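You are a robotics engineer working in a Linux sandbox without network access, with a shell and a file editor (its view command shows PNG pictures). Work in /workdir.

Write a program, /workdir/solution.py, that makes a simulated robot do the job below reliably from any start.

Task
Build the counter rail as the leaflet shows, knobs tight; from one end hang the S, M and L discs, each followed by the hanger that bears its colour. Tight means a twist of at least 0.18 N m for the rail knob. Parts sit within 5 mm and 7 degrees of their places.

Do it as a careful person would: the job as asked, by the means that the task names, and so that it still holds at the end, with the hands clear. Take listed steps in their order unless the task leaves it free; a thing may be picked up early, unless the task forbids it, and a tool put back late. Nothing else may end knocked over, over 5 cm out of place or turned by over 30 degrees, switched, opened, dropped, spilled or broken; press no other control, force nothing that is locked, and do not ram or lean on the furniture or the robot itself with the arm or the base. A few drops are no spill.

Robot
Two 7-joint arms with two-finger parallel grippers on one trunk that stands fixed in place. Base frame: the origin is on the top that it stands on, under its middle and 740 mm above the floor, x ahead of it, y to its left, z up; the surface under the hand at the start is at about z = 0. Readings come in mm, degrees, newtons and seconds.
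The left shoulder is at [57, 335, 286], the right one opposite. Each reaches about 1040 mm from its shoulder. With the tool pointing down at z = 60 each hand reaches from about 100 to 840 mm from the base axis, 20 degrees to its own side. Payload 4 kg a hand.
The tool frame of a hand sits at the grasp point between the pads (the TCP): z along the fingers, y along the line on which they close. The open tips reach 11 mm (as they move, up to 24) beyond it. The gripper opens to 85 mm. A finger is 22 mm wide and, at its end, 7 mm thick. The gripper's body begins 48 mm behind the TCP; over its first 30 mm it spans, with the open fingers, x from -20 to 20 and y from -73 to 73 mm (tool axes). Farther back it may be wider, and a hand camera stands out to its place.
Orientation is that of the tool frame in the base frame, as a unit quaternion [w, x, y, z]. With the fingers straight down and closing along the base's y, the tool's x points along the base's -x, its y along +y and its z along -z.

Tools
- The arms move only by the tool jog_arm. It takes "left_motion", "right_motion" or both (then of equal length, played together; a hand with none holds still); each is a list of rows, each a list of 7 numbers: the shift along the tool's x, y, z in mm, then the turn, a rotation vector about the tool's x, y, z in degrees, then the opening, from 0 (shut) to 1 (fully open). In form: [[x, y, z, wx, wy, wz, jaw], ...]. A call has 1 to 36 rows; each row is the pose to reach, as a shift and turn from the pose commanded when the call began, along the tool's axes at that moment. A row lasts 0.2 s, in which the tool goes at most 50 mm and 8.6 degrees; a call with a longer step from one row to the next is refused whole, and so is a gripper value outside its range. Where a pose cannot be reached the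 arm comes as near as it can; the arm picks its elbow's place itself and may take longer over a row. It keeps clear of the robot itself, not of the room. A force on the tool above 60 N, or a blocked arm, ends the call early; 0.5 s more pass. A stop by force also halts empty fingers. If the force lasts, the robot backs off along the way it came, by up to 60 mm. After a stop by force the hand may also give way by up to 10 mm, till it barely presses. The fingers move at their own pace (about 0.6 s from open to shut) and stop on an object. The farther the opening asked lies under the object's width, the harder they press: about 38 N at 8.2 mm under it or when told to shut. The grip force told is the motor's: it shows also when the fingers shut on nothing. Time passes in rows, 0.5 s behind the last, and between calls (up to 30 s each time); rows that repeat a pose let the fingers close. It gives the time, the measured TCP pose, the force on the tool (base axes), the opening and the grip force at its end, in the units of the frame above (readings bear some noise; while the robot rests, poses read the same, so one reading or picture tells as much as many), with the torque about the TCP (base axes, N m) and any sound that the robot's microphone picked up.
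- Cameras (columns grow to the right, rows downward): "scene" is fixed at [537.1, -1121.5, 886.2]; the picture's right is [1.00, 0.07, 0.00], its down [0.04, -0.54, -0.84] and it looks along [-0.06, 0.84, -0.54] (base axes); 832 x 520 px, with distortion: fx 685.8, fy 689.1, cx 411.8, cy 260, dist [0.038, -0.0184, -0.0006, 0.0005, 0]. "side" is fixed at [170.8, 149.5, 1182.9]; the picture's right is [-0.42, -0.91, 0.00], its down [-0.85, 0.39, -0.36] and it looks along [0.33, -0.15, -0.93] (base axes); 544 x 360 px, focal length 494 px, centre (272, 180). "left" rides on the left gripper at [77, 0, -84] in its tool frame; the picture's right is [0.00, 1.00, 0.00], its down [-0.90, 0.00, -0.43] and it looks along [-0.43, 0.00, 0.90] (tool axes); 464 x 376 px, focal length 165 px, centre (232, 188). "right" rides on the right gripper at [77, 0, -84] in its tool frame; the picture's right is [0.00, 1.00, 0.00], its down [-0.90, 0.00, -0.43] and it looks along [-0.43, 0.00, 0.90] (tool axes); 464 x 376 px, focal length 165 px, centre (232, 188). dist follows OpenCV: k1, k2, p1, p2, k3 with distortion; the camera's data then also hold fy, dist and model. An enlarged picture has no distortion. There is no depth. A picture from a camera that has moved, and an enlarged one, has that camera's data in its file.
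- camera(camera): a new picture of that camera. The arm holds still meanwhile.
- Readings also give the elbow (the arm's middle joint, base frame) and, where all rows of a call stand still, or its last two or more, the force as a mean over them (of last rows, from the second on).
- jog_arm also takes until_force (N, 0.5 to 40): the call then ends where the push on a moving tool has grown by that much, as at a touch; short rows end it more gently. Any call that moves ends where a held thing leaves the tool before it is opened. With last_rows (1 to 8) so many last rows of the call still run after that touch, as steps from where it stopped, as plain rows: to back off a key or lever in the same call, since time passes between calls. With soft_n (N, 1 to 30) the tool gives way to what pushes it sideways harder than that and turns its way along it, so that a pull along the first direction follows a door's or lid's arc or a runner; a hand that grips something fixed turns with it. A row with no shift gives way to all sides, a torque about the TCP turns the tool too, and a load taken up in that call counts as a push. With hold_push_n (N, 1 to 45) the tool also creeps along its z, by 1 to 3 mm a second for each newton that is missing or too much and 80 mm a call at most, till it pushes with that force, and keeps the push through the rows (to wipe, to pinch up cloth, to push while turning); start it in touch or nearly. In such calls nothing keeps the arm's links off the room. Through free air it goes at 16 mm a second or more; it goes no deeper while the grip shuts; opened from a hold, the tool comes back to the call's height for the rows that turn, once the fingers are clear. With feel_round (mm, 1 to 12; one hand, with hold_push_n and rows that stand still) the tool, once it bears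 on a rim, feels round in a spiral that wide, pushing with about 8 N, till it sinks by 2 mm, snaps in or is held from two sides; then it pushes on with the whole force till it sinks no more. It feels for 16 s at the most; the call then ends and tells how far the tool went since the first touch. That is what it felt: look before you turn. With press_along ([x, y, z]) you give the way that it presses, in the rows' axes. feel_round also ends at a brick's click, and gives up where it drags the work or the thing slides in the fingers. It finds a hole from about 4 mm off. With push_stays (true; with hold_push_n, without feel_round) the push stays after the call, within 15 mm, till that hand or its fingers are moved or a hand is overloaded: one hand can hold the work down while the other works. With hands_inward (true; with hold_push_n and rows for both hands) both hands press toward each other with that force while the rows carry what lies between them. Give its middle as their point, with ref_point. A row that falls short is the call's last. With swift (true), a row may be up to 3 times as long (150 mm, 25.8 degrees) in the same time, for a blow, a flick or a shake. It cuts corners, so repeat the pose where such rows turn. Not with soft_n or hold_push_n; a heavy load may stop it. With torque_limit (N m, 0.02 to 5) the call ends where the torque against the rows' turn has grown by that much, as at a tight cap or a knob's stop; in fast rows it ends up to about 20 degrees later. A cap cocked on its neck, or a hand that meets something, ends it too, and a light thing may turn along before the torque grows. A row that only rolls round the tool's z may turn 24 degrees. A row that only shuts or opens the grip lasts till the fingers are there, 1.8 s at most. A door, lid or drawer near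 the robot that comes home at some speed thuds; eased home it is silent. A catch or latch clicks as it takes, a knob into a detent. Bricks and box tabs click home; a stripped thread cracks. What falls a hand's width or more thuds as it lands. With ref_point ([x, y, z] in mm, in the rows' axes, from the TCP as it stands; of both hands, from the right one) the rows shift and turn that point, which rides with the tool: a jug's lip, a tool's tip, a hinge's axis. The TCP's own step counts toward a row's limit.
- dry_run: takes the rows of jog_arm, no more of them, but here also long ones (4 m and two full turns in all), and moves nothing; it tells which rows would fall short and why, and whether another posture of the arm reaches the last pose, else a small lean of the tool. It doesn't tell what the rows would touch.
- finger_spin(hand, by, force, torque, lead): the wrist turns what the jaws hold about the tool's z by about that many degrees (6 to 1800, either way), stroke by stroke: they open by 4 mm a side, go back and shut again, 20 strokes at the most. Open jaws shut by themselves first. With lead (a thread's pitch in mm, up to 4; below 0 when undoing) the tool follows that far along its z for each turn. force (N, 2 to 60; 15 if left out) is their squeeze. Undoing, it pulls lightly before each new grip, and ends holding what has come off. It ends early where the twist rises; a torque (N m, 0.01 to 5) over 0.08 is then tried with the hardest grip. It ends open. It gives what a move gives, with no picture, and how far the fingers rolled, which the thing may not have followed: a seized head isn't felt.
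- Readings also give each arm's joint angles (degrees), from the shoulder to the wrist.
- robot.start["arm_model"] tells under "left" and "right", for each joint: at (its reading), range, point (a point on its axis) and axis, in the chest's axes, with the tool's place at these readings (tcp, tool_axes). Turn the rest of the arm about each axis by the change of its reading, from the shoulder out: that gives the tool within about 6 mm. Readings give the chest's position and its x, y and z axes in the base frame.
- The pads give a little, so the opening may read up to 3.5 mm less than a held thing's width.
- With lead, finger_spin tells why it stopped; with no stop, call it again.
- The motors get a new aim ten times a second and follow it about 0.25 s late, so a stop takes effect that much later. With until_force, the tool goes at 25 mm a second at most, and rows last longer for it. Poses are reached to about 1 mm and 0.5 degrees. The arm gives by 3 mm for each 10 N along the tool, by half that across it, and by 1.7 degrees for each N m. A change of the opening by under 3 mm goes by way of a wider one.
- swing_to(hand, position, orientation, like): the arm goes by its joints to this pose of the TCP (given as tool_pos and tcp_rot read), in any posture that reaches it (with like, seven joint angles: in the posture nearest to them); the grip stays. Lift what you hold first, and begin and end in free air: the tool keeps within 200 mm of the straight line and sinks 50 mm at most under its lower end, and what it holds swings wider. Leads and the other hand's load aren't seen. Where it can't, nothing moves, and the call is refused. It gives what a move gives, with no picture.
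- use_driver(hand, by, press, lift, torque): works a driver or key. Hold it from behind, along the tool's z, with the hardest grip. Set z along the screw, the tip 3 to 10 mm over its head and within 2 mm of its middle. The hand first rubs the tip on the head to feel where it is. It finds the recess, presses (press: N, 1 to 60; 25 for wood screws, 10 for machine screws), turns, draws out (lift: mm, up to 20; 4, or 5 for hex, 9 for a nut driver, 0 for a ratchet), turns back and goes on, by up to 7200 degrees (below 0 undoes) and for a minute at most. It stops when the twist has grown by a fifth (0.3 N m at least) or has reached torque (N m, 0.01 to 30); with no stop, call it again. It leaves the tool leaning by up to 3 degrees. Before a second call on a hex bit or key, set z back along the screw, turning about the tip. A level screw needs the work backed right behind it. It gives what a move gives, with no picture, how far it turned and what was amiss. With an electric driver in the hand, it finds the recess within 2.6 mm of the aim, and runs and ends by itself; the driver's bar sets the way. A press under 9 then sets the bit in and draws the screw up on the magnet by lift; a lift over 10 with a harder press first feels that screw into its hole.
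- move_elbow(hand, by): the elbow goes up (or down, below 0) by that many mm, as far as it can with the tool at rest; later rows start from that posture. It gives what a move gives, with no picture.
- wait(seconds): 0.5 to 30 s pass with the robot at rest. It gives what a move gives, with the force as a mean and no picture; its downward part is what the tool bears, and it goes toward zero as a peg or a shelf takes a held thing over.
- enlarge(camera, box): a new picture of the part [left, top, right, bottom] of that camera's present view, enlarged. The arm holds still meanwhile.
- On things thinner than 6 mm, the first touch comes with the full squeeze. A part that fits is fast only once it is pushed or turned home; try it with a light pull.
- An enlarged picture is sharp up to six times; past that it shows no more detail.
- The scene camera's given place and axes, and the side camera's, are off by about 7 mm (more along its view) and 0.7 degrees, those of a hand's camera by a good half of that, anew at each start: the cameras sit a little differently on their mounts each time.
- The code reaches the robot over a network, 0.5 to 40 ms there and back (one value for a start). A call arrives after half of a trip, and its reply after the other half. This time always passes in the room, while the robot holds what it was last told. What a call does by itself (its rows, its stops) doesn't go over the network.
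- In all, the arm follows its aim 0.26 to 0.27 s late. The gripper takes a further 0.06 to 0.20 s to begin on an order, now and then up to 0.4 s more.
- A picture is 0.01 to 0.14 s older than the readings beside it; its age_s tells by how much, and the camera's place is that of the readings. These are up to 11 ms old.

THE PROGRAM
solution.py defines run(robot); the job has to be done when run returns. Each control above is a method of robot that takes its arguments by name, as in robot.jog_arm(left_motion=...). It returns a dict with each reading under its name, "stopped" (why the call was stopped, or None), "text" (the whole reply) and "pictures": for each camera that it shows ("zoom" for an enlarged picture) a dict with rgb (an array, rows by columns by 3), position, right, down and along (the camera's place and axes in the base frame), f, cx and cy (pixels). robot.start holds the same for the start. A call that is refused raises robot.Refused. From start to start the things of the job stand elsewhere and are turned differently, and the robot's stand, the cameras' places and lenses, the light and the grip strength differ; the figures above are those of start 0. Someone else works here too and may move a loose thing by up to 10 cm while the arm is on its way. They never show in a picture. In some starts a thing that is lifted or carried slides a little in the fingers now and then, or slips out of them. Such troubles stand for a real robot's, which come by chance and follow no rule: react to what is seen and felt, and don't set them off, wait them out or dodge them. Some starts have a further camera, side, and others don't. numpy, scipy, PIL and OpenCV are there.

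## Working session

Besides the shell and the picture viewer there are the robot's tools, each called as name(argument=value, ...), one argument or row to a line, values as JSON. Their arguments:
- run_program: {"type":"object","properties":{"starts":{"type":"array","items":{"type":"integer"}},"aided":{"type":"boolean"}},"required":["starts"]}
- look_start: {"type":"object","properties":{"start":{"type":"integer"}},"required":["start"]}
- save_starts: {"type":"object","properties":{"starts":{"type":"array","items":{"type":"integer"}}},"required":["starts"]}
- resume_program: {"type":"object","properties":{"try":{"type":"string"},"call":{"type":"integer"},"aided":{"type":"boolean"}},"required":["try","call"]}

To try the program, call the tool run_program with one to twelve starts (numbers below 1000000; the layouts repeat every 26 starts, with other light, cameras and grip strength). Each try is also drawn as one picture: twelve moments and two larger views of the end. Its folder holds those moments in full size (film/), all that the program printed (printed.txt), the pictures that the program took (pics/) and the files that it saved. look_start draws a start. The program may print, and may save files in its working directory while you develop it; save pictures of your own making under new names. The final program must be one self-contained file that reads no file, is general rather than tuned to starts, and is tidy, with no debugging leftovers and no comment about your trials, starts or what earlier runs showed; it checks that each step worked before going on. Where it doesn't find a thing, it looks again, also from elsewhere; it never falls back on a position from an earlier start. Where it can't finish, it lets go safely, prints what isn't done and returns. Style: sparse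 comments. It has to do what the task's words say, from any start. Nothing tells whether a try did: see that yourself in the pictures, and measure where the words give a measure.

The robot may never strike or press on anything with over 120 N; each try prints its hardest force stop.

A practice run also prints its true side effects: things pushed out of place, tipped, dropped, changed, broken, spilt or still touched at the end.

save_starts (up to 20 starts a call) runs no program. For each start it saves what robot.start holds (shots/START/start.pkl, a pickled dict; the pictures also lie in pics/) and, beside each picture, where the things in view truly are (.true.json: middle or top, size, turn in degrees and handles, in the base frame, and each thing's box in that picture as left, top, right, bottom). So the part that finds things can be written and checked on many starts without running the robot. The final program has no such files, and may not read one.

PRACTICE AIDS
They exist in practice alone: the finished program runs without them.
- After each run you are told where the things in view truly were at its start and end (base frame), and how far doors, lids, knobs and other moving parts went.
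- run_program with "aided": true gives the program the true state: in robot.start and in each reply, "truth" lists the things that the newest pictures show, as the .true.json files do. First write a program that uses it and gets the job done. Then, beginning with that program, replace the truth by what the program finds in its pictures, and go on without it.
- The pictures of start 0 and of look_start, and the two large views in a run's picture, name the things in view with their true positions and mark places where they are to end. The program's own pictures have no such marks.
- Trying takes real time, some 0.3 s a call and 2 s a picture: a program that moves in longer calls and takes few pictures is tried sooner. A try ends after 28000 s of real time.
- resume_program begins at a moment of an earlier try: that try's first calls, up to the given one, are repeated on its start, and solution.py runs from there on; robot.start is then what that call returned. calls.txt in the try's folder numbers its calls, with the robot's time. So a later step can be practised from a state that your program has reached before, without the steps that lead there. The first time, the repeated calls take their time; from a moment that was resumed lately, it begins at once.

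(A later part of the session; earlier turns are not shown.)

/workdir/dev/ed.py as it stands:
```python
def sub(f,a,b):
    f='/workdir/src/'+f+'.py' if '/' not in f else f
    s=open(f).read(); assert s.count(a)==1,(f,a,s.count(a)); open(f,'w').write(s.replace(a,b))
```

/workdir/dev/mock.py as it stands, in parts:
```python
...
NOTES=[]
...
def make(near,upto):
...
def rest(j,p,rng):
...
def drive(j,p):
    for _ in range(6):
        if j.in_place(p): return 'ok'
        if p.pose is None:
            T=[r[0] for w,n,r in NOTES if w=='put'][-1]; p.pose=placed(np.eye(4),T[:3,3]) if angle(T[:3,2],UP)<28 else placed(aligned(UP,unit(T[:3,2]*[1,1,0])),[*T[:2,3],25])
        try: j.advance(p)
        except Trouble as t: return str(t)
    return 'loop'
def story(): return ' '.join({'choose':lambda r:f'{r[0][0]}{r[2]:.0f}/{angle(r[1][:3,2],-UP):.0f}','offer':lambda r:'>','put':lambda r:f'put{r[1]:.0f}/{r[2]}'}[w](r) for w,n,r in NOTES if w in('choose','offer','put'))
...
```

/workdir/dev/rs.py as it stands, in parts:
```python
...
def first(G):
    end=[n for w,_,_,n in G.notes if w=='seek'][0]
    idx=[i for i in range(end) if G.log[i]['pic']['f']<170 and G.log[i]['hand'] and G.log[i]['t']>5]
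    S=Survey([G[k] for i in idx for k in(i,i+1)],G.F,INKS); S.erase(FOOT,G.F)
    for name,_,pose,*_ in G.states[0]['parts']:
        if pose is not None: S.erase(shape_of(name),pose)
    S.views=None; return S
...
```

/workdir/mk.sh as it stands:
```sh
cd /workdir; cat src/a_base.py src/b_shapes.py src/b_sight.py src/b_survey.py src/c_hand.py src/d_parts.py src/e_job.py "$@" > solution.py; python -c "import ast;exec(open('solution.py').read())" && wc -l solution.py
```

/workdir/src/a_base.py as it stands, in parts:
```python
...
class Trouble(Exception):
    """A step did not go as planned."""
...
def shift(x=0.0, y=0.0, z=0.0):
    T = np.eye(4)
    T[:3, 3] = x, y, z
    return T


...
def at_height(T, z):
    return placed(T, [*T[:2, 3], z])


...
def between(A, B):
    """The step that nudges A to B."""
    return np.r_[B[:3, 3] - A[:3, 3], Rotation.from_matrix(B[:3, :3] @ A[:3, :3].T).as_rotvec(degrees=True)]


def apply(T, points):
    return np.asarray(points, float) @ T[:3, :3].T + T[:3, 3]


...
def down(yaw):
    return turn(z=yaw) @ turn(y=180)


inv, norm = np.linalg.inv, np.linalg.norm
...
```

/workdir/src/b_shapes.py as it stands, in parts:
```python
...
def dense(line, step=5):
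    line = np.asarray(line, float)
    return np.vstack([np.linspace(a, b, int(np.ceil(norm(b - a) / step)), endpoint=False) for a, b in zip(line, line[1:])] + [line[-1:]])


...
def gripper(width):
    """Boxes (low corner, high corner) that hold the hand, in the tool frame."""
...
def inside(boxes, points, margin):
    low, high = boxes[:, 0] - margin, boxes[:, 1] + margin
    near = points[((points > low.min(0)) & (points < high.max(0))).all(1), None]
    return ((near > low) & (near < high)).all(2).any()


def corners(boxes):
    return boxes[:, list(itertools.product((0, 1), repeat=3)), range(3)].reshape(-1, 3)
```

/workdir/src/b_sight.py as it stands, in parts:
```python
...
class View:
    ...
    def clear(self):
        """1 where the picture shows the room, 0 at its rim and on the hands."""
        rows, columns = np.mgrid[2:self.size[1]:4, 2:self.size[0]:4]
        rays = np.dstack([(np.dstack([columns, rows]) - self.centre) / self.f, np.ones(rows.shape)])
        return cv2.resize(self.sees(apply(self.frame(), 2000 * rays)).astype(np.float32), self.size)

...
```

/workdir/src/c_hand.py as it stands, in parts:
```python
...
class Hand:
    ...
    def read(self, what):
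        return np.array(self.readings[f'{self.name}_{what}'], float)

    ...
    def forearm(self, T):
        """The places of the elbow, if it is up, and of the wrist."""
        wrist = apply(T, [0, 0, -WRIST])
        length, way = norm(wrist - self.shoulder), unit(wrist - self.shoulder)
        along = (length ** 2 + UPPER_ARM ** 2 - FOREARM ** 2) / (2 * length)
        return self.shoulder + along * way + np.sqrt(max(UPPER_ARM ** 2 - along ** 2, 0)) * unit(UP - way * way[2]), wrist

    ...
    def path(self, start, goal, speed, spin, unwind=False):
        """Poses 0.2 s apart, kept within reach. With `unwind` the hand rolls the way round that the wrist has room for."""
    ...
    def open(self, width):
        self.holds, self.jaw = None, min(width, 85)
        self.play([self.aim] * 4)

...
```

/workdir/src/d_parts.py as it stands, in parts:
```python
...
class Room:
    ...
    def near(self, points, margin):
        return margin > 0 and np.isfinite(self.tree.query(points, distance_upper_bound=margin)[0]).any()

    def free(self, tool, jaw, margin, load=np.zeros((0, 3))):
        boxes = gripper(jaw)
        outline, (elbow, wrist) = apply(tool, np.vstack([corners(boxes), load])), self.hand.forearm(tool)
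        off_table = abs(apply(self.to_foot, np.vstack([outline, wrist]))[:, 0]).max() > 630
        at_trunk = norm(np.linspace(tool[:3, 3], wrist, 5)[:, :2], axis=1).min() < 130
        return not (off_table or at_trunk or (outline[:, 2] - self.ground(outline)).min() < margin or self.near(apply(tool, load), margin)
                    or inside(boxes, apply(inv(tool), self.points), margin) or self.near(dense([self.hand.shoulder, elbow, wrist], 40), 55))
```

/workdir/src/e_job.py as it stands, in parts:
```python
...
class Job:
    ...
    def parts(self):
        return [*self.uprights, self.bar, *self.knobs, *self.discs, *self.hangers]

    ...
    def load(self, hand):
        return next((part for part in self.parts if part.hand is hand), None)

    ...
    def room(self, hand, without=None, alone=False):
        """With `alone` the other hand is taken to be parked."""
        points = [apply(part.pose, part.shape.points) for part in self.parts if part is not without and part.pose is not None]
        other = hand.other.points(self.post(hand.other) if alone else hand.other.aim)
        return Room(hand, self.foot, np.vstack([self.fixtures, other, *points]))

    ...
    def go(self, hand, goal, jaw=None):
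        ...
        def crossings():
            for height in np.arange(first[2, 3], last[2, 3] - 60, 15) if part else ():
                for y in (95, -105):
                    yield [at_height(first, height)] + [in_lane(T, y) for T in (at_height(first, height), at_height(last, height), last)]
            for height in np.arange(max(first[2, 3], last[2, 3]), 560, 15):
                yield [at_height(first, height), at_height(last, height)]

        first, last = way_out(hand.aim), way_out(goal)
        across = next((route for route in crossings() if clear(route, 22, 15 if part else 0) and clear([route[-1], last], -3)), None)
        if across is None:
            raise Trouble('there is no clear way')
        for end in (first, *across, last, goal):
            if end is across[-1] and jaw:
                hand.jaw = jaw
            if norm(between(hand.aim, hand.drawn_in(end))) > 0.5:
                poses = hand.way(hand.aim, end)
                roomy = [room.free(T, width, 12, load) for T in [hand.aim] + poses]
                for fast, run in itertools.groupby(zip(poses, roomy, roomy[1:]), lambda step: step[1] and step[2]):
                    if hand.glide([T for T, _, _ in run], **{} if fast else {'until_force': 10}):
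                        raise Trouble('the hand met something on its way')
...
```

```bash
cd /workdir; cat > /tmp/nc.py <<'E'
exec(open('/workdir/dev/mock.py').read().split("if __name__")[0])
_g=Job.go
def why(room,tool,jaw,margin):
    h=room.hand; boxes=gripper(jaw); outline,(elbow,wrist)=apply(tool,corners(boxes)),h.forearm(tool)
    r=''
    if abs(apply(room.to_foot,np.vstack([outline,wrist]))[:,0]).max()>630: r+='O'
    if norm(np.linspace(tool[:3,3],wrist,5)[:,:2],axis=1).min()<130: r+='T'
    if inside(boxes,apply(inv(tool),room.points),margin): r+='H'
    if room.near(dense([h.shoulder,elbow,wrist],40),55): r+='A'
    return r or '.'
def go(s,h,g,jaw=None):
    try: _g(s,h,g,jaw)
    except Trouble as t:
        part=s.load(h); room=s.room(h,part)
        for z in (400,480,550):
            print(z,' '.join(why(room,T,85,22) for T in h.path(at_height(h.aim,z),at_height(g,z),100,50,True)), '|', ' '.join(why(room,T,85,-3) for T in h.path(at_height(g,z),g,60,50,True)))
        raise
Job.go=go
for k,seed in((3,3),(10,0)):
    rng=random.Random(seed*20+k); j=make(seed%3==0,k); p=j.parts[k]; p.pose=T=rest(j,p,rng)
    NOTES.clear(); r=drive(j,p); print(k,seed,r,story())
E
python /tmp/nc.py
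```

```text
400 . . . . . . . . . . . . . . . . . . T T T T T T T . . | . . . . . . . . . . . . . . . . . . . . . . . .
480 . . . . . . . . . . . . . . . . . . T T T T T T T . . | . . . . . . . . . . . . . . . . . . . . . . . . . . . . . . .
550 . . . . . . . . . . . . . . . . . . T T T T T T T . . | . . . . . . . . . . . . . . . . . . . . . . . . . . . . . . . . . . . . .
3 3 there is no clear way l28/50
400 . . . . . . . . . . . . . . . . . . . . . . . . . . H | . . . . . . . . . . . . . . . . . . . . . . .
480 . . . . . . . . . . . . . . . . . . . . . . . . . | . . . . . . . . . . . . . . . . . . . . . . . . . . . . . .
550 . . . . . . . . . . . . . . . . . . . . . . . | . . . . . . . . . . . . . . . . . . . . . . . . . . . . . . . . . . . .
10 0 there is no clear way r6/35
```

```bash
cd /workdir; cp src/e_job.py /tmp/e_job.bak; python - <<'E'
exec(open('dev/ed.py').read())
sub('e_job',"""            for height in np.arange(max(first[2, 3], last[2, 3]), 560, 15):
""","""            lowest = max(first[2, 3], last[2, 3])
            for height in np.arange(lowest, max(560, lowest + 50), 15):
""")
sub('e_job',"""        if across is None:
            raise Trouble('there is no clear way')""","""        if across is None:
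            print(between(down(0),inv(self.foot)@first).round(),between(down(0),inv(self.foot)@last).round(),[(clear(route,22),clear([route[-1], last], -3)) for route in crossings()])
            raise Trouble('there is no clear way')""")
E
sh mk.sh dev/trace.py; python /tmp/nc.py
```

```text
1578 solution.py
[  60.    0.  320.   -3.  -32. -167.] [-257.   69.  113.  -20.  -47.  -39.] [(False, True), (False, True), (False, True), (False, True), (False, True), (False, True), (False, True), (False, True), (False, True), (False, True), (False, True), (False, True), (False, True), (False, True), (False, True), (False, True)]
400 . . . . . . . . . . . . . . . . . . T T T T T T T . . | . . . . . . . . . . . . . . . . . . . . . . . .
480 . . . . . . . . . . . . . . . . . . T T T T T T T . . | . . . . . . . . . . . . . . . . . . . . . . . . . . . . . . .
550 . . . . . . . . . . . . . . . . . . T T T T T T T . . | . . . . . . . . . . . . . . . . . . . . . . . . . . . . . . . . . . . . .
3 3 there is no clear way l28/50
[-330. -340.  400.   79.   17. -136.] [  -0.  150.  218.  -23.  -47. -167.] [(False, False), (False, False), (False, False), (False, False), (False, False), (True, False), (True, False), (True, False), (True, False), (True, False), (True, False)]
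400 . . . . . . . . . . . . . . . . . . . . . . . . . . H | . . . . . . . . . . . . . . . . . . . . . . .
480 . . . . . . . . . . . . . . . . . . . . . . . . . | . . . . . . . . . . . . . . . . . . . . . . . . . . . . . .
550 . . . . . . . . . . . . . . . . . . . . . . . | . . . . . . . . . . . . . . . . . . . . . . . . . . . . . . . . . . . .
10 0 there is no clear way r6/35
```

View /workdir/start0/pics/000_scene.png

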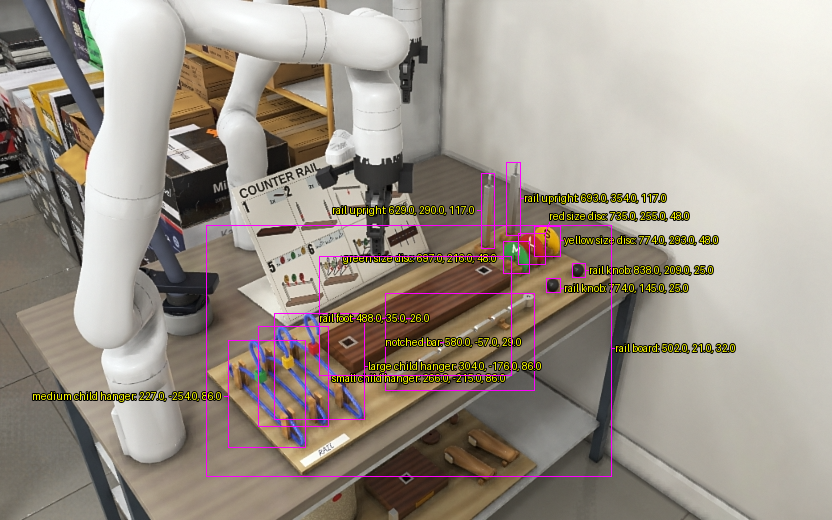

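```bash
cd /workdir; python - <<'E'
exec(open('dev/ed.py').read())
sub('e_job',"""            print(between(down(0),inv(self.foot)@first).round(),between(down(0),inv(self.foot)@last).round(),[(clear(route,22),clear([route[-1], last], -3)) for route in crossings()])
""","")
sub('e_job',"""        across = next((route for route in crossings() if clear(route, 22, 15 if part else 0) and clear([route[-1], last], -3)), None)
""","""        across = next((route for margin in (22, 10) for route in crossings()
                       if clear(route, margin, 15 if part else 0) and clear([route[-1], last], margin / 2 - 14)), None)
""")
sub('d_parts',"""        at_trunk = norm(np.linspace(tool[:3, 3], wrist, 5)[:, :2], axis=1).min() < 130
""","""        at_trunk = any(norm(point[:2]) < 130 and point[2] < 480 for point in np.linspace(tool[:3, 3], wrist, 5))
""")
E
sh mk.sh dev/trace.py; python /tmp/nc.py; python dev/mock.py nom | cut -c1-150
```

```text
1578 solution.py
3 3 ok l28/50 put88/0 l28/18 put72/30 l28/42 put48/68 l28/0
400 . . . . . . . . . . . . . . . . . . . . . . . . . . H | . . . . . . . . . . . . . . . . . . . . . . .
480 . . . . . . . . . . . . . . . . . . . . . . . . . | . . . . . . . . . . . . . . . . . . . . . . . . . . . . . .
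550 . . . . . . . . . . . . . . . . . . . . . . . | . . . . . . . . . . . . . . . . . . . . . . . . . . . . . . . . . . . .
10 0 there is no clear way r6/35
0 first upright ok l16/0 0.4s 17 []
0 second upright ok l16/0 0.4s 15 []
0 bar ok l8/0 0.4s 15 []
0 first knob ok l28/8 put8/68 l28/0 2.1s 29 []
0 second knob ok l28/16 put16/68 l28/0 2.0s 34 []
0 yellow disc ok l4/6 0.6s 23 []
0 green disc ok l4/0 0.4s 18 []
0 red disc ok l4/0 0.4s 17 []
0 yellow hanger ok l6/26 0.7s 25 []
0 green hanger ok l6/26 0.8s 26 []
0 red hanger ok l6/26 0.7s 26 []
1 first upright ok l16/0 0.3s 17 []
1 second upright ok l16/0 0.3s 15 []
1 bar ok l8/0 0.4s 15 []
1 first knob ok l28/8 put8/68 l28/0 2.1s 27 []
1 second knob ok l28/16 put16/68 l28/0 1.9s 31 []
1 yellow disc ok l4/0 0.6s 23 []
1 green disc ok l4/0 0.4s 18 []
1 red disc ok l4/0 0.4s 17 []
1 yellow hanger ok l6/26 0.7s 25 []
1 green hanger ok l6/26 0.8s 26 []
1 red hanger ok l6/26 0.7s 26 []
```

```bash
cd /workdir; cat > /tmp/nc2.py <<'E'
exec(open('/tmp/nc.py').read().split("def go(")[0])
def go(s,h,g,jaw=None):
    try: _g(s,h,g,jaw)
    except Trouble as t:
        part=s.load(h); room=s.room(h,part); last=g@shift(z=-110)
        print(jaw,h.jaw)
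        for z in (400,480,550):
            print(z,' '.join(why(room,T,85,-9) for T in h.path(at_height(last,z),last,60,50,True)),'|',' '.join(why(room,T,85,-9) for T in h.path(last,at_height(last,z),60,50,True)))
        raise
Job.go=go
for k,seed in((10,0),):
    rng=random.Random(seed*20+k); j=make(seed%3==0,k); p=j.parts[k]; p.pose=T=rest(j,p,rng)
    NOTES.clear(); r=drive(j,p); print(k,seed,r,story())
E
python /tmp/nc2.py
```

```text
22 85.0
400 A A A A A . . . . . . . . . . . | . . . . . . . . . . . A A A A A
480 . . . . . A A A A A A . . . . . . . . . . . | . . . . . . . . . . . . . . . . . . . . . . . .
550 . . . . . . . . . . . A A A A A A . . . . . . . . . . . | . . . . . . . . . . . . . . . . . . . . . . . . . . . . . . .
10 0 there is no clear way r6/35
```

run_program(
  starts=[24,29,30,33,34,35,36,37,38,46],
  aided=true,
)

```text
start 24: the program ran to its end; ended at 1090 s after 605 calls; force stops 0; side effects: none; picture: runs/034_start24/film.png
truly, at the start (base frame, mm): rail upright middle [629.0, 290.0, 117.0], turned 45.0 degrees; rail upright middle [693.0, 353.0, 117.0], turned 45.0 degrees; notched bar middle [580.0, -57.0, 29.0], turned 45.0 degrees; yellow size disc middle [774.0, 293.0, 48.0], turned 45.0 degrees; small child hanger middle [266.0, -215.0, 86.0], turned 45.0 degrees; green size disc middle [697.0, 216.0, 48.0], turned 45.0 degrees; medium child hanger middle [227.0, -254.0, 86.0], turned 45.0 degrees; red size disc middle [735.0, 254.0, 48.0], turned 45.0 degrees; large child hanger middle [304.0, -176.0, 86.0], turned 45.0 degrees; rail knob middle [774.0, 145.0, 25.0], turned 45.0 degrees; rail knob middle [838.0, 208.0, 25.0], turned 45.0 degrees; rail foot middle [488.0, 35.0, 26.0], turned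 45.0 degrees; rail board middle [502.0, 21.0, 32.0], turned 45.0 degrees
truly, at the end (base frame, mm): rail upright middle [353.0, -99.0, 121.0], turned 43.0 degrees; rail upright middle [623.0, 170.0, 121.0], turned -46.0 degrees; notched bar middle [488.0, 35.0, 205.0], turned 45.0 degrees; yellow size disc middle [400.0, -54.0, 202.0], turned 45.0 degrees; small child hanger middle [435.0, -18.0, 139.0], turned 45.0 degrees; green size disc middle [469.0, 17.0, 202.0], turned 45.0 degrees; medium child hanger middle [505.0, 54.0, 139.0], turned 45.0 degrees; red size disc middle [541.0, 88.0, 202.0], turned 46.0 degrees; large child hanger middle [575.0, 125.0, 139.0], turned 45.0 degrees; rail knob middle [353.0, -99.0, 229.0], turned 138.0 degrees; rail knob middle [623.0, 170.0, 229.0], turned -148.0 degrees; rail leaflet middle [308.0, 221.0, 133.0], turned 46.0 degrees; rail foot middle [488.0, 35.0, 26.0], turned 45.0 degrees

start 29: the program ran to its end; ended at 1612 s after 1199 calls; force stops 0; side effects: none; picture: runs/034_start29/film.png
truly, at the start (base frame, mm): rail upright middle [594.0, 254.0, 117.0], turned 45.0 degrees; rail upright middle [658.0, 318.0, 117.0], turned 45.0 degrees; notched bar middle [544.0, -92.0, 29.0], turned 45.0 degrees; yellow size disc middle [739.0, 258.0, 48.0], turned 45.0 degrees; small child hanger middle [230.0, -251.0, 86.0], turned 45.0 degrees; green size disc middle [661.0, 180.0, 48.0], turned 45.0 degrees; medium child hanger middle [191.0, -290.0, 86.0], turned 45.0 degrees; red size disc middle [700.0, 219.0, 48.0], turned 45.0 degrees; large child hanger middle [269.0, -212.0, 86.0], turned 45.0 degrees; rail knob middle [739.0, 109.0, 25.0], turned 45.0 degrees; rail knob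 middle [803.0, 173.0, 25.0], turned 45.0 degrees; rail foot middle [453.0, 0.0, 26.0], turned 45.0 degrees; rail board middle [467.0, -14.0, 32.0], turned 45.0 degrees
truly, at the end (base frame, mm): rail upright middle [318.0, -134.0, 121.0], turned 44.0 degrees; rail upright middle [587.0, 134.0, 121.0], turned 45.0 degrees; notched bar middle [452.0, 0.0, 205.0], turned 45.0 degrees; yellow size disc middle [739.0, 258.0, 48.0], turned 45.0 degrees; small child hanger middle [231.0, -250.0, 86.0], turned 45.0 degrees; green size disc middle [661.0, 180.0, 48.0], turned 45.0 degrees; medium child hanger middle [192.0, -289.0, 86.0], turned 45.0 degrees; red size disc middle [700.0, 219.0, 48.0], turned 45.0 degrees; large child hanger middle [270.0, -211.0, 86.0], turned 45.0 degrees; rail knob middle [318.0, -134.0, 229.0], turned 115.0 degrees; rail knob middle [805.0, 170.0, 25.0], turned 67.0 degrees; rail leaflet middle [242.0, 205.0, 133.0], turned 34.0 degrees; rail foot middle [453.0, 0.0, 26.0], turned 45.0 degrees

start 30: the program ran to its end; ended at 1056 s after 591 calls; force stops 0; side effects: none; picture: runs/034_start30/film.png
truly, at the start (base frame, mm): rail upright middle [594.0, 254.0, 117.0], turned 45.0 degrees; rail upright middle [658.0, 318.0, 117.0], turned 45.0 degrees; notched bar middle [544.0, -92.0, 29.0], turned 45.0 degrees; yellow size disc middle [739.0, 258.0, 48.0], turned 45.0 degrees; small child hanger middle [230.0, -251.0, 86.0], turned 45.0 degrees; green size disc middle [661.0, 180.0, 48.0], turned 45.0 degrees; medium child hanger middle [191.0, -290.0, 86.0], turned 45.0 degrees; red size disc middle [700.0, 219.0, 48.0], turned 45.0 degrees; large child hanger middle [269.0, -212.0, 86.0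], turned 45.0 degrees; rail knob middle [739.0, 109.0, 25.0], turned 45.0 degrees; rail knob middle [803.0, 173.0, 25.0], turned 45.0 degrees; rail foot middle [453.0, 0.0, 26.0], turned 45.0 degrees; rail board middle [467.0, -14.0, 32.0], turned 45.0 degrees
truly, at the end (base frame, mm): rail upright middle [318.0, -135.0, 121.0], turned 44.0 degrees; rail upright middle [587.0, 135.0, 121.0], turned 44.0 degrees; notched bar middle [453.0, 0.0, 205.0], turned 45.0 degrees; yellow size disc middle [366.0, -87.0, 202.0], turned 45.0 degrees; small child hanger middle [399.0, -51.0, 139.0], turned 45.0 degrees; green size disc middle [436.0, -18.0, 202.0], turned 45.0 degrees; medium child hanger middle [471.0, 18.0, 139.0], turned 45.0 degrees; red size disc middle [506.0, 54.0, 202.0], turned 45.0 degrees; large child hanger middle [541.0, 88.0, 139.0], turned 45.0 degrees; rail knob middle [318.0, -135.0, 229.0], turned 135.0 degrees; rail knob middle [587.0, 135.0, 229.0], turned 179.0 degrees; rail leaflet middle [218.0, 188.0, 133.0], turned 36.0 degrees; rail foot middle [453.0, 0.0, 26.0], turned 45.0 degrees

start 33: the program ran to its end; ended at 1278 s after 738 calls; force stops 0; side effects: none; picture: runs/034_start33/film.png
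truly, at the start (base frame, mm): rail upright middle [629.0, 290.0, 117.0], turned 45.0 degrees; rail upright middle [693.0, 353.0, 117.0], turned 45.0 degrees; notched bar middle [580.0, -57.0, 29.0], turned 45.0 degrees; yellow size disc middle [774.0, 293.0, 48.0], turned 45.0 degrees; small child hanger middle [266.0, -215.0, 86.0], turned 45.0 degrees; green size disc middle [697.0, 216.0, 48.0], turned 45.0 degrees; medium child hanger middle [227.0, -254.0, 86.0], turned 45.0 degrees; red size disc middle [735.0, 254.0, 48.0], turned 45.0 degrees; large child hanger middle [304.0, -176.0, 86.0], turned 45.0 degrees; rail knob middle [774.0, 145.0, 25.0], turned 45.0 degrees; rail knob middle [838.0, 208.0, 25.0], turned 45.0 degrees; rail foot middle [488.0, 35.0, 26.0], turned 45.0 degrees; rail board middle [502.0, 21.0, 32.0], turned 45.0 degrees
truly, at the end (base frame, mm): rail upright middle [354.0, -99.0, 121.0], turned 44.0 degrees; rail upright middle [622.0, 170.0, 121.0], turned -47.0 degrees; notched bar middle [488.0, 35.0, 205.0], turned 45.0 degrees; yellow size disc middle [400.0, -54.0, 202.0], turned 45.0 degrees; small child hanger middle [435.0, -17.0, 139.0], turned 45.0 degrees; green size disc middle [470.0, 17.0, 202.0], turned 45.0 degrees; medium child hanger middle [506.0, 53.0, 139.0], turned 45.0 degrees; red size disc middle [542.0, 88.0, 202.0], turned 45.0 degrees; large child hanger middle [577.0, 123.0, 139.0], turned 45.0 degrees; rail knob middle [354.0, -99.0, 229.0], turned 146.0 degrees; rail knob middle [622.0, 170.0, 229.0], turned -46.0 degrees; rail leaflet middle [208.0, 181.0, 133.0], turned 40.0 degrees; rail foot middle [488.0, 35.0, 26.0], turned 45.0 degrees

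start 34: the program ran to its end; ended at 1133 s after 604 calls; force stops 0; side effects: none; picture: runs/034_start34/film.png
truly, at the start (base frame, mm): rail upright middle [629.0, 290.0, 117.0], turned 45.0 degrees; rail upright middle [693.0, 353.0, 117.0], turned 45.0 degrees; notched bar middle [580.0, -57.0, 29.0], turned 45.0 degrees; yellow size disc middle [774.0, 293.0, 48.0], turned 45.0 degrees; small child hanger middle [266.0, -215.0, 86.0], turned 45.0 degrees; green size disc middle [697.0, 216.0, 48.0], turned 45.0 degrees; medium child hanger middle [227.0, -254.0, 86.0], turned 45.0 degrees; red size disc middle [735.0, 254.0, 48.0], turned 45.0 degrees; large child hanger middle [304.0, -176.0, 86.0], turned 45.0 degrees; rail knob middle [774.0, 145.0, 25.0], turned 45.0 degrees; rail knob middle [838.0, 208.0, 25.0], turned 45.0 degrees; rail foot middle [488.0, 35.0, 26.0], turned 45.0 degrees; rail board middle [502.0, 21.0, 32.0], turned 45.0 degrees
truly, at the end (base frame, mm): rail upright middle [354.0, -99.0, 121.0], turned 43.0 degrees; rail upright middle [622.0, 170.0, 121.0], turned -47.0 degrees; notched bar middle [488.0, 35.0, 205.0], turned 45.0 degrees; yellow size disc middle [400.0, -53.0, 202.0], turned 45.0 degrees; small child hanger middle [435.0, -17.0, 139.0], turned 45.0 degrees; green size disc middle [470.0, 18.0, 202.0], turned 45.0 degrees; medium child hanger middle [506.0, 53.0, 139.0], turned 45.0 degrees; red size disc middle [541.0, 88.0, 202.0], turned 45.0 degrees; large child hanger middle [576.0, 125.0, 139.0], turned 45.0 degrees; rail knob middle [354.0, -99.0, 229.0], turned 147.0 degrees; rail knob middle [622.0, 170.0, 229.0], turned -162.0 degrees; rail leaflet middle [274.0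, 225.0, 133.0], turned 39.0 degrees; rail foot middle [488.0, 35.0, 26.0], turned 45.0 degrees

start 35: the program ran to its end; ended at 1098 s after 606 calls; force stops 0; side effects: none; picture: runs/034_start35/film.png
truly, at the start (base frame, mm): rail upright middle [629.0, 290.0, 117.0], turned 45.0 degrees; rail upright middle [693.0, 353.0, 117.0], turned 45.0 degrees; notched bar middle [580.0, -57.0, 29.0], turned 45.0 degrees; yellow size disc middle [774.0, 293.0, 48.0], turned 45.0 degrees; small child hanger middle [266.0, -215.0, 86.0], turned 45.0 degrees; green size disc middle [697.0, 216.0, 48.0], turned 45.0 degrees; medium child hanger middle [227.0, -254.0, 86.0], turned 45.0 degrees; red size disc middle [735.0, 254.0, 48.0], turned 45.0 degrees; large child hanger middle [304.0, -176.0, 86.0], turned 45.0 degrees; rail knob middle [774.0, 145.0, 25.0], turned 45.0 degrees; rail knob middle [838.0, 208.0, 25.0], turned 45.0 degrees; rail foot middle [488.0, 35.0, 26.0], turned 45.0 degrees; rail board middle [502.0, 21.0, 32.0], turned 45.0 degrees
truly, at the end (base frame, mm): rail upright middle [353.0, -99.0, 121.0], turned 44.0 degrees; rail upright middle [622.0, 170.0, 121.0], turned -47.0 degrees; notched bar middle [488.0, 36.0, 205.0], turned 45.0 degrees; yellow size disc middle [398.0, -53.0, 202.0], turned 45.0 degrees; small child hanger middle [433.0, -16.0, 139.0], turned 45.0 degrees; green size disc middle [469.0, 17.0, 202.0], turned 45.0 degrees; medium child hanger middle [504.0, 55.0, 139.0], turned 45.0 degrees; red size disc middle [541.0, 88.0, 202.0], turned 46.0 degrees; large child hanger middle [575.0, 125.0, 139.0], turned 45.0 degrees; rail knob middle [353.0, -99.0, 229.0], turned 141.0 degrees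; rail knob middle [622.0, 170.0, 229.0], turned -161.0 degrees; rail leaflet middle [300.0, 247.0, 133.0], turned 45.0 degrees; rail foot middle [488.0, 35.0, 26.0], turned 45.0 degrees

start 36: the program ran to its end; ended at 671 s after 434 calls; force stops 0; side effects: none; picture: runs/034_start36/film.png
truly, at the start (base frame, mm): rail upright middle [629.0, 290.0, 117.0], turned 45.0 degrees; rail upright middle [693.0, 354.0, 117.0], turned 45.0 degrees; notched bar middle [580.0, -57.0, 29.0], turned 45.0 degrees; yellow size disc middle [774.0, 293.0, 48.0], turned 45.0 degrees; small child hanger middle [266.0, -215.0, 86.0], turned 45.0 degrees; green size disc middle [697.0, 216.0, 48.0], turned 45.0 degrees; medium child hanger middle [227.0, -254.0, 86.0], turned 45.0 degrees; red size disc middle [735.0, 255.0, 48.0], turned 45.0 degrees; large child hanger middle [304.0, -176.0, 86.0], turned 45.0 degrees; rail knob middle [774.0, 145.0, 25.0], turned 45.0 degrees; rail knob middle [838.0, 209.0, 25.0], turned 45.0 degrees; rail foot middle [488.0, 35.0, 26.0], turned 45.0 degrees; rail board middle [502.0, 21.0, 32.0], turned 45.0 degrees
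truly, at the end (base frame, mm): rail upright middle [629.0, 290.0, 117.0], turned 45.0 degrees; rail upright middle [693.0, 354.0, 117.0], turned 45.0 degrees; notched bar middle [580.0, -57.0, 29.0], turned 45.0 degrees; yellow size disc middle [774.0, 293.0, 48.0], turned 45.0 degrees; small child hanger middle [266.0, -215.0, 86.0], turned 45.0 degrees; green size disc middle [697.0, 216.0, 48.0], turned 45.0 degrees; medium child hanger middle [227.0, -254.0, 86.0], turned 45.0 degrees; red size disc middle [735.0, 255.0, 48.0], turned 45.0 degrees; large child hanger middle [304.0, -176.0, 86.0], turned 45.0 degrees; rail knob middle [774.0, 145.0, 25.0], turned 45.0 degrees; rail knob middle [838.0, 209.0, 25.0], turned 45.0 degrees; rail leaflet middle [267.0, 223.0, 133.0], turned 49.0 degrees; rail foot middle [488.0, 35.0, 26.0], turned 45.0 degrees

start 37: the program ran to its end; ended at 1064 s after 592 calls; force stops 0; side effects: none; picture: runs/034_start37/film.png
truly, at the start (base frame, mm): rail upright middle [594.0, 254.0, 117.0], turned 45.0 degrees; rail upright middle [658.0, 318.0, 117.0], turned 45.0 degrees; notched bar middle [544.0, -92.0, 29.0], turned 45.0 degrees; yellow size disc middle [739.0, 258.0, 48.0], turned 45.0 degrees; small child hanger middle [230.0, -251.0, 86.0], turned 45.0 degrees; green size disc middle [661.0, 180.0, 48.0], turned 45.0 degrees; medium child hanger middle [191.0, -290.0, 86.0], turned 45.0 degrees; red size disc middle [700.0, 219.0, 48.0], turned 45.0 degrees; large child hanger middle [269.0, -212.0, 86.0], turned 45.0 degrees; rail knob middle [739.0, 109.0, 25.0], turned 45.0 degrees; rail knob middle [803.0, 173.0, 25.0], turned 45.0 degrees; rail foot middle [453.0, 0.0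, 26.0], turned 45.0 degrees; rail board middle [467.0, -14.0, 32.0], turned 45.0 degrees; rail leaflet middle [289.0, 245.0, 133.0], turned 41.0 degrees
truly, at the end (base frame, mm): rail upright middle [318.0, -134.0, 121.0], turned 44.0 degrees; rail upright middle [587.0, 134.0, 121.0], turned 43.0 degrees; notched bar middle [452.0, 0.0, 205.0], turned 45.0 degrees; yellow size disc middle [364.0, -88.0, 202.0], turned 45.0 degrees; small child hanger middle [400.0, -53.0, 139.0], turned 45.0 degrees; green size disc middle [435.0, -17.0, 202.0], turned 45.0 degrees; medium child hanger middle [471.0, 18.0, 139.0], turned 45.0 degrees; red size disc middle [506.0, 54.0, 202.0], turned 45.0 degrees; large child hanger middle [542.0, 87.0, 139.0], turned 45.0 degrees; rail knob middle [318.0, -134.0, 229.0], turned 126.0 degrees; rail knob middle [587.0, 134.0, 229.0], turned 176.0 degrees; rail leaflet middle [289.0, 245.0, 133.0], turned 41.0 degrees; rail foot middle [453.0, 0.0, 26.0], turned 45.0 degrees

start 38: the program ran to its end; ended at 1081 s after 589 calls; force stops 0; side effects: none; picture: runs/034_start38/film.png
truly, at the start (base frame, mm): rail upright middle [594.0, 254.0, 117.0], turned 45.0 degrees; rail upright middle [658.0, 318.0, 117.0], turned 45.0 degrees; notched bar middle [544.0, -92.0, 29.0], turned 45.0 degrees; yellow size disc middle [739.0, 258.0, 48.0], turned 45.0 degrees; small child hanger middle [230.0, -251.0, 86.0], turned 45.0 degrees; green size disc middle [661.0, 180.0, 48.0], turned 45.0 degrees; medium child hanger middle [191.0, -290.0, 86.0], turned 45.0 degrees; red size disc middle [700.0, 219.0, 48.0], turned 45.0 degrees; large child hanger middle [269.0, -212.0, 86.0], turned 45.0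 degrees; rail knob middle [739.0, 109.0, 25.0], turned 45.0 degrees; rail knob middle [803.0, 173.0, 25.0], turned 45.0 degrees; rail foot middle [453.0, 0.0, 26.0], turned 45.0 degrees; rail board middle [467.0, -14.0, 32.0], turned 45.0 degrees
truly, at the end (base frame, mm): rail upright middle [318.0, -135.0, 121.0], turned 44.0 degrees; rail upright middle [587.0, 134.0, 121.0], turned 43.0 degrees; notched bar middle [453.0, 0.0, 205.0], turned 45.0 degrees; yellow size disc middle [364.0, -89.0, 202.0], turned 45.0 degrees; small child hanger middle [401.0, -53.0, 139.0], turned 45.0 degrees; green size disc middle [435.0, -17.0, 202.0], turned 45.0 degrees; medium child hanger middle [471.0, 18.0, 139.0], turned 45.0 degrees; red size disc middle [506.0, 53.0, 202.0], turned 45.0 degrees; large child hanger middle [541.0, 89.0, 139.0], turned 45.0 degrees; rail knob middle [318.0, -135.0, 229.0], turned 116.0 degrees; rail knob middle [587.0, 134.0, 229.0], turned 175.0 degrees; rail leaflet middle [285.0, 243.0, 133.0], turned 37.0 degrees; rail foot middle [453.0, 0.0, 26.0], turned 45.0 degrees

start 46: the program ran to its end; ended at 1427 s after 865 calls; force stops 0; side effects: none; picture: runs/034_start46/film.png
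truly, at the start (base frame, mm): rail upright middle [594.0, 255.0, 117.0], turned 45.0 degrees; rail upright middle [658.0, 318.0, 117.0], turned 45.0 degrees; notched bar middle [544.0, -92.0, 29.0], turned 45.0 degrees; yellow size disc middle [739.0, 258.0, 48.0], turned 45.0 degrees; small child hanger middle [230.0, -251.0, 86.0], turned 45.0 degrees; green size disc middle [661.0, 180.0, 48.0], turned 45.0 degrees; medium child hanger middle [191.0, -289.0, 86.0], turned 45.0 degrees; red size disc middle [700.0, 219.0, 48.0], turned 45.0 degrees; large child hanger middle [269.0, -212.0, 86.0], turned 45.0 degrees; rail knob middle [739.0, 110.0, 25.0], turned 45.0 degrees; rail knob middle [803.0, 173.0, 25.0], turned 45.0 degrees; rail foot middle [453.0, 0.0, 26.0], turned 45.0 degrees; rail board middle [467.0, -14.0, 32.0], turned 45.0 degrees; rail leaflet middle [285.0, 256.0, 133.0], turned 51.0 degrees
truly, at the end (base frame, mm): rail upright middle [318.0, -134.0, 121.0], turned 43.0 degrees; rail upright middle [587.0, 134.0, 121.0], turned 43.0 degrees; notched bar middle [452.0, 0.0, 205.0], turned 45.0 degrees; yellow size disc middle [364.0, -88.0, 202.0], turned 45.0 degrees; small child hanger middle [398.0, -52.0, 139.0], turned 45.0 degrees; green size disc middle [435.0, -18.0, 202.0], turned 46.0 degrees; medium child hanger middle [469.0, 19.0, 139.0], turned 45.0 degrees; red size disc middle [506.0, 53.0, 202.0], turned 46.0 degrees; large child hanger middle [539.0, 90.0, 139.0], turned 45.0 degrees; rail knob middle [318.0, -134.0, 229.0], turned 134.0 degrees; rail knob middle [587.0, 134.0, 229.0], turned 179.0 degrees; rail leaflet middle [285.0, 256.0, 133.0], turned 51.0 degrees; rail foot middle [453.0, 0.0, 26.0], turned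 45.0 degrees
```

```bash
cd /workdir; for s in 29 36; do echo == $s; grep -v '^$' runs/034_start$s/printed.txt | sed -E 's/ +/ /g' | cut -c1-170 | tail -n 75; done
```

```text
== 29
 981 still green hanger [-387.9 -20. 138.7 0.1 1.1 0. ] 0.62
 981 still red hanger [-278. -19.9 139. -0.1 1. -0. ] 0.65
 981 guess second knob [ 371. -130.5 22.6 142.4 -53.7 65.3] 0.65
 1017 elbow left [ 49. 60. 61. 44. -30. 87. 18.] [38. 53. 19. 43. 5. 84. 3.]
 1021 inspect second knob [ 371. -131.3 24.5 0.2 -0. -45. ] 0.37 pics 297-299
 1021 guess second knob [ 369.8 -129.6 25.3 0.3 -0. -65.2] 0.63
 1066 still yellow disc [385.6 -19.8 46.1 0.1 -0.3 -0.1] 0.61
 1066 still green disc [275.2 -19.8 47.5 -0.7 0.3 179.9] 0.42
 1066 still red disc [ 329.1 -19.9 47.4 -1.9 0. -180. ] 0.42
 1066 still yellow hanger [-332.8 -20. 138.4 0.1 1.2 -0.1] 0.58
 1066 still green hanger [-388.1 -20. 138.4 0.1 1.1 0. ] 0.62
 1066 still red hanger [-278.1 -20. 138.6 0. 1. -0. ] 0.65
 1066 guess second knob [ 369.8 -129.5 24.1 20.2 -59.2 -133.6] 0.69
 1104 inspect second knob [ 371. -131.3 24.4 0.1 -0. -45. ] 0.38 pics 324-326
 1104 guess second knob [ 369.8 -129.5 25.2 0.2 -0.1 -66.5] 0.61
 1149 still yellow disc [385.6 -19.9 46.4 0.1 -0.3 -0.2] 0.60
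 1149 still green disc [275.2 -19.8 47.7 -0.6 0.2 179.9] 0.43
 1149 still red disc [329.2 -19.9 47.7 1.6 -0. 179.9] 0.43
 1149 still yellow hanger [-332.7 -20.1 138.4 0.1 1.2 -0. ] 0.57
 1149 still green hanger [-388. -20.1 138.5 0.1 1.1 0. ] 0.62
 1149 still red hanger [-278. -19.9 138.7 -0. 1.1 0. ] 0.65
 1149 guess second knob [ 369.8 -129.4 24.3 26.7 -61.6 -133.9] 0.69
 1188 inspect second knob [ 371.1 -131.1 24.2 0.2 0. -45. ] 0.35 pics 351-353
 1188 guess second knob [ 369.7 -129.6 25.6 0.2 -0. -65.1] 0.63
 1233 still yellow disc [385.5 -19.7 46.2 0.1 -0.3 -0.1] 0.61
 1233 still green disc [275.2 -19.7 47.7 -0.8 0.3 179.9] 0.43
 1233 still red disc [ 329.1 -19.8 47.7 -1.8 0.1 -179.9] 0.43
 1233 still yellow hanger [-332.7 -20.1 138.6 0. 1.1 -0. ] 0.57
 1233 still green hanger [-388. -20.1 138.6 0.1 1. 0. ] 0.62
 1233 still red hanger [-278. -20. 138.9 -0. 1. -0. ] 0.65
 1233 guess second knob [ 369.7 -129.4 24.3 -49.7 29. 114.9] 0.67
 1270 elbow left [ 48. 63. 45. 55. -20. 69. 12.] [40. 59. 22. 55. 2. 67. 1.]
 1273 inspect second knob [ 370.5 -130.4 25. 0.3 0. -45. ] 0.33 pics 378-380
 1273 guess second knob [ 369.6 -129.6 25.5 0.2 -0. -65.2] 0.62
 1319 still yellow disc [385.3 -19.7 46.7 0.1 -0.1 -0.2] 0.59
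 1319 still green disc [275.2 -19.7 47.9 -0.9 0.3 180. ] 0.42
 1319 still red disc [ 328.9 -19.8 48.1 -2. -0. -180. ] 0.42
 1319 still yellow hanger [-332.7 -20.2 139.1 0.1 1.2 -0. ] 0.57
 1319 still green hanger [-387.9 -20.2 139. 0.1 1.1 0. ] 0.62
 1319 still red hanger [-278. -20.1 139. -0.1 1. -0. ] 0.65
 1319 guess second knob [ 369.6 -129.7 24.9 -22.8 -31.3 106.6] 0.61
 1356 inspect second knob [ 370.9 -131.4 24.5 0.1 -0. -45. ] 0.38 pics 405-407
 1356 guess second knob [ 369.7 -129.5 25.8 0.2 0. -65. ] 0.61
 1400 still yellow disc [385.5 -19.8 46.4 0.1 -0.3 -0.3] 0.61
 1400 still green disc [275.1 -19.9 47.6 -0.7 0.3 180. ] 0.43
 1400 still red disc [329.1 -19.9 47.7 1.9 0. 180. ] 0.44
 1400 still yellow hanger [-332.6 -19.9 139.2 0. 1.2 0. ] 0.57
 1400 still green hanger [-387.8 -19.9 139.2 0.1 1.1 0.1] 0.63
 1400 still red hanger [-278. -19.9 139.2 -0.1 1. 0. ] 0.65
 1400 guess second knob [ 369.7 -129.5 24.1 -55.6 21.5 127.7] 0.66
 1438 inspect second knob [ 370.9 -131.1 24.5 0.2 0. -45. ] 0.33 pics 432-434
 1438 guess second knob [ 369.7 -129.7 25.2 0.1 -0.2 65.7] 0.62
 1482 still yellow disc [385.5 -19.9 46.4 0.2 -0.4 -0.2] 0.60
 1482 still green disc [275.1 -19.9 47.6 -0.7 0.3 179.9] 0.43
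 1482 still red disc [329. -20. 47.6 1.8 0.1 179.9] 0.43
 1482 still yellow hanger [-332.7 -20.1 138.4 0. 1.2 -0. ] 0.58
 1482 still green hanger [-388.1 -20. 138.4 0.1 1. -0. ] 0.62
 1482 still red hanger [-278. -20. 138.7 -0. 1.1 0. ] 0.65
 1482 guess second knob [ 371. -130.5 22.6 -61.4 134.3 -59.7] 0.67
 1519 elbow left [ 48. 59. 56. 44. -26. 86. 17.] [38. 53. 19. 44. 5. 83. 3.]
 1523 inspect second knob [ 371.1 -131.4 24.2 0.2 -0. -45. ] 0.39 pics 459-461
 1523 guess second knob [ 369.6 -129.7 25.7 0.3 0. -65.2] 0.61
 1567 still yellow disc [385.5 -19.7 46.5 0.1 -0.1 -0.1] 0.60
 1567 still green disc [275.2 -19.8 47.6 -0.7 0.3 179.8] 0.43
 1567 still red disc [329.2 -19.8 47.9 1.7 0.1 179.9] 0.43
 1567 still yellow hanger [-332.8 -20.1 138.4 -0. 1.2 -0. ] 0.57
 1567 still green hanger [-388.1 -19.9 138.5 -0. 1.1 0. ] 0.62
 1567 still red hanger [-278. -20. 138.8 -0.1 1.1 0. ] 0.64
 1567 guess second knob [ 369.9 -129.4 24.1 -15.9 -41.5 -33.4] 0.65
 1604 inspect second knob [ 370.8 -131.1 24.5 0.2 -0. -45. ] 0.38 pics 486-488
 1604 guess second knob [ 369.8 -129.5 25.5 0.1 -0.2 24.9] 0.62
Stopped, as it does not get any further.
Not done: second knob, yellow disc, green disc, red disc, yellow hanger, green hanger, red hanger
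RSS 356 CPU 339
END 1611.5 ['second knob', 'yellow disc', 'green disc', 'red disc', 'yellow hanger', 'green hanger', 'red hanger'] 
== 36
 71 seek first upright [279.9 80.3 190.1 0. -0.5 1.9] 0.54
 71 seek second upright [369.9 80.4 190.3 -0.1 -0.2 0.6] 0.53
 71 seek bar [ 0. -130.5 29.1 0.1 -4.6 -179.9] 0.57
 71 seek first knob [ 280.1 -125. 25. 0.5 -0.4 -160.4] 0.74
 71 seek second knob [ 370.3 -125.2 24.7 0.5 -0.4 -154.7] 0.70
 71 seek yellow disc [385.5 -19.8 46.9 0. -0.3 -0.3] 0.53
 71 seek green disc [275.2 -19.8 48.1 -1.1 0. 179.9] 0.41
 71 seek red disc [330. -19.7 47.5 0.5 0.1 179.8] 0.42
 71 guess second upright [-399.1 5.2 10.8 -94.6 1.8 4.3] 0.35
 125 inspect second upright [-390.1 16.9 15.3 -94.3 9.9 8.1] 0.36 pics 58-63
 125 guess second upright [-386.1 -0.1 70.2 -74.9 37.2 47.8] 0.32
 149 SHORT left [-403. 62. 264. -48. 157. -6.] [ 74. 47. -30. 51. 31. 100. 4.]
 168 inspect second upright [-386.5 -1.9 67.7 -60. 64.5 79.3] 0.33 pics 64-69
 168 guess second upright [-44.9 235.9 21.2 -91.1 132.5 39. ] 0.30
 220 inspect second upright [ -46.5 219.2 41.4 -14.4 -166.6 -44.5] 0.24 pics 70-77
 220 guess second upright [-206.6 232.6 190.6 -1.9 1.6 79.9] 0.23
 248 SHORT left [-431. 295. 480. 141. -90. 5.] [ 81. 8. -34. 70. 15. 95. -92.]
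 250 SHORT left [-356. 250. 479. -116. 125. -5.] [ 83. 18. -16. 55. 8. 118. -46.]
 252 SHORT left [-355. 251. 488. -116. 126. -5.] [ 94. 16. 3. 55. 3. 117. -41.]
 270 inspect second upright [-206.2 223.8 66. 75.2 154.8 -10. ] 0.27 pics 78-83
 330 still first upright [279.8 80.1 189.9 -0. -0.1 1.6] 0.54
 330 still bar [ 0. -130.4 28.9 0.1 -3.3 -180. ] 0.53
 330 still first knob [ 280.1 -125.1 25.2 0.7 -0.6 -160.4] 0.75
 330 still second knob [ 370.4 -125. 24.8 0.7 -0.5 -154.7] 0.70
 330 still yellow disc [385.6 -19.8 47. -0. -0.5 -0.2] 0.53
 330 still green disc [275.3 -19.8 48. -1. 0.1 180. ] 0.43
 330 still red disc [329.8 -19.7 47.6 0.7 0.1 179.9] 0.43
 330 guess second upright [144.3 232.4 56.1 -44.9 87.2 -33. ] 0.42
 388 inspect second upright [116.1 227.9 57.7 -44. 85.4 -37.2] 0.31 pics 108-115
 388 guess second upright [-429.5 406.6 187.3 1.3 -3.1 -53.6] 0.50
 409 SHORT left [-481. 310. 481. 44. -158. 14.] [ 60. 30. -101. 70. 49. 102. -40.]
 411 elbow left [ 61. 34. -105. 70. 53. 106. -43.] [ 61. 33. -105. 70. 53. 106. -43.]
 412 SHORT left [-482. 309. 481. 44. -158. 14.] [ 61. 33. -105. 70. 53. 106. -43.]
 413 SHORT left [-482. 309. 481. 44. -158. 14.] [ 61. 33. -105. 70. 53. 106. -43.]
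 421 elbow left [ -36. 31. -65. 75. 28. 90. -100.] [-25. 23. -39. 76. 14. 86. -88.]
 426 inspect second upright [-419.4 405.2 10.1 175.9 18.1 3.7] 0.40 pics 116-117
 426 guess second upright [ 74.4 194.1 126.4 50. 35.7 76.6] 0.31
 430 elbow right [-74. 37. -48. 79. -33. 87. 104.] [-58. 30. -20. 80. -46. 96. 115.]
 437 elbow left [-29. 31. -68. 76. 28. 91. 10.] [ -7. 20. -24. 77. 8. 85. 29.]
 465 inspect second upright [ 48.2 199. 114.8 66.1 15. 117.9] 0.28 pics 118-125
 465 guess second upright [ 45.8 217.5 96.9 -36.6 54.9 -74.2] 0.30
 507 inspect second upright [-107.3 235.4 14.2 99.1 -84.8 -65.2] 0.29 pics 126-133
 562 still first upright [279.8 80.2 190.4 0.1 -0.3 1.4] 0.54
 562 still bar [ -0.1 -130.6 29.1 -0.1 4.4 179.9] 0.53
 580 inspect bar [ -0. -129.7 29.3 0.1 0.3 -180. ] 0.68 pics 158-164
 580 still first knob [ 280. -125.2 25.2 0.7 -0.6 -160.4] 0.74
 580 still second knob [ 370.2 -125.2 25. 0.7 -0.6 -154.7] 0.70
 580 still yellow disc [385.6 -19.8 46.9 0.1 -0.6 -0.3] 0.53
 580 still green disc [275.1 -19.9 48.1 -1.2 0.2 179.9] 0.43
 580 still red disc [329.7 -19.8 47.6 0.8 0.1 179.7] 0.43
 580 guess second upright [-321.3 262.6 377.6 0.7 -5.7 154.7] 0.42
 619 SHORT left [-384. 333. 483. -97. 151. -4.] [ 82. 7. -28. 67. 6. 107. -39.]
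 635 inspect second upright [-315.8 259.3 438.6 0.8 1.3 -139.6] 0.52 pics 165-168
 635 letters None [('yellow', [0.22, -0.15, 0.44]), ('green', [0.13, 1.09, 0.05]), ('red', [0.46, 0.18, 1.78])]
 635 seek yellow hanger [-333.8 -19.8 139. -0.1 0.6 -0. ] 0.59
 635 seek green hanger [-389.1 -19.8 138.7 -0.1 0.5 -0. ] 0.61
 635 seek red hanger [-279.1 -19.8 138.9 -0.1 0.5 -0. ] 0.65
first upright: the first upright cannot be reached
first upright: the first upright cannot be reached
first upright: the first upright cannot be reached
first upright: the first upright cannot be reached
first upright: the first upright cannot be reached
first upright: the first upright cannot be reached
first upright: the first upright cannot be reached
first upright: the first upright cannot be reached
first upright: the first upright cannot be reached
first upright: the first upright cannot be reached
first upright: the first upright cannot be reached
first upright: the first upright cannot be reached
first upright: the first upright cannot be reached
first upright: the first upright cannot be reached
Stopped, as it does not get any further.
Not done: first upright, second upright, bar, first knob, second knob, yellow disc, green disc, red disc, yellow hanger, green hanger, red hanger
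RSS 358 CPU 270
END 671.1 ['first upright', 'second upright', 'bar', 'first knob', 'second knob', 'yellow disc', 'green disc', 'red disc', 'yellow hanger', 'green hanger', 'red hanger'] 
```

```bash
cd /workdir; for s in 24 30 33 34 35 37 38 46; do echo == $s; grep -v '^$' runs/034_start$s/printed.txt | grep -v -E '^ +[0-9]+ (spot|feel|lower|seek|spin|letters|still|choose|put)'| sed -E 's/ +/ /g' | cut -c1-170 ; done
```

```text
== 24
 2 elbow right [-24. 31. -65. 75. 28. 90. 142.] [ 12. 19. -2. 77. 1. 84. 166.]
The rail is built and hung.
RSS 290 CPU 172
END 1090.2 [] 
== 30
 2 elbow right [-26. 29. -65. 77. 26. 89. 145.] [-12. 21. -35. 78. 12. 85. 157.]
The rail is built and hung.
RSS 295 CPU 168
END 1056.4 [] 
== 33
second knob: the part slipped in the fingers
 601 guess second knob [ 49.5 -88.5 23.4 102.5 144.5 -6.6] 0.61
 649 inspect second knob [ 50. -88.7 25.5 39.1 73.9 -37. ] 0.69 pics 167-170
 677 elbow left [ 11. 50. -45. 73. -6. 55. 72.] [ 18. 46. -29. 73. -22. 57. 82.]
 724 inspect second knob [-207.6 -120.7 25.7 0.1 0.2 -45. ] 0.63 pics 176-179
 746 elbow left [ 43. 58. 49. 48. -40. 86. -104.] [ 36. 54. 23. 48. -19. 81. -113.]
The rail is built and hung.
RSS 348 CPU 196
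END 1277.8 [] 
== 34
The rail is built and hung.
RSS 295 CPU 222
END 1133.4 [] 
== 35
The rail is built and hung.
RSS 295 CPU 174
END 1097.8 [] 
== 37
 2 elbow right [-36. 30. -74. 81. 29. 90. 144.] [-18. 18. -37. 82. 11. 84. 161.]
The rail is built and hung.
RSS 295 CPU 171
END 1063.5 [] 
== 38
 2 elbow right [-30. 29. -68. 79. 27. 89. 144.] [ 11. 16. 0. 80. -0. 84. 170.]
The rail is built and hung.
RSS 295 CPU 194
END 1080.6 [] 
== 46
 27 elbow right [-92. 52. -83. 81. -8. 83. 86.] [-68. 29. -23. 82. -42. 99. 118.]
yellow disc: the part slipped in the fingers
 811 guess yellow disc [-125.1 -104.5 48.1 -0.8 0.2 0.4] 0.64
 858 inspect yellow disc [-124.9 -104.6 47.7 -0.2 0. 0.4] 0.61 pics 176-179
red disc: the part slipped in the fingers
 1017 guess red disc [ 76.2 -109. 47.8 -1. -0.1 0.6] 0.59
 1062 inspect red disc [ 76.3 -109. 47.7 -0.4 0.1 0.3] 0.61 pics 227-230
red hanger: the part slipped in the fingers
 1285 guess red hanger [-281.5 3.2 138.7 -0.1 -0.5 0.2] 0.68
 1338 SHORT left [-335. 62. 161. -50. 161. -9.] [94. 42. 19. 75. -1. 70. 22.]
 1338 inspect red hanger [-281.3 3. 138.5 0. -0.5 0.2] 0.70 pics 314-319
 1420 elbow left [ 80. 26. 75. 93. -42. 65. -53.] [ 65. 18. 47. 93. -26. 57. -66.]
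The rail is built and hung.
RSS 350 CPU 256
END 1427.4 [] 
```

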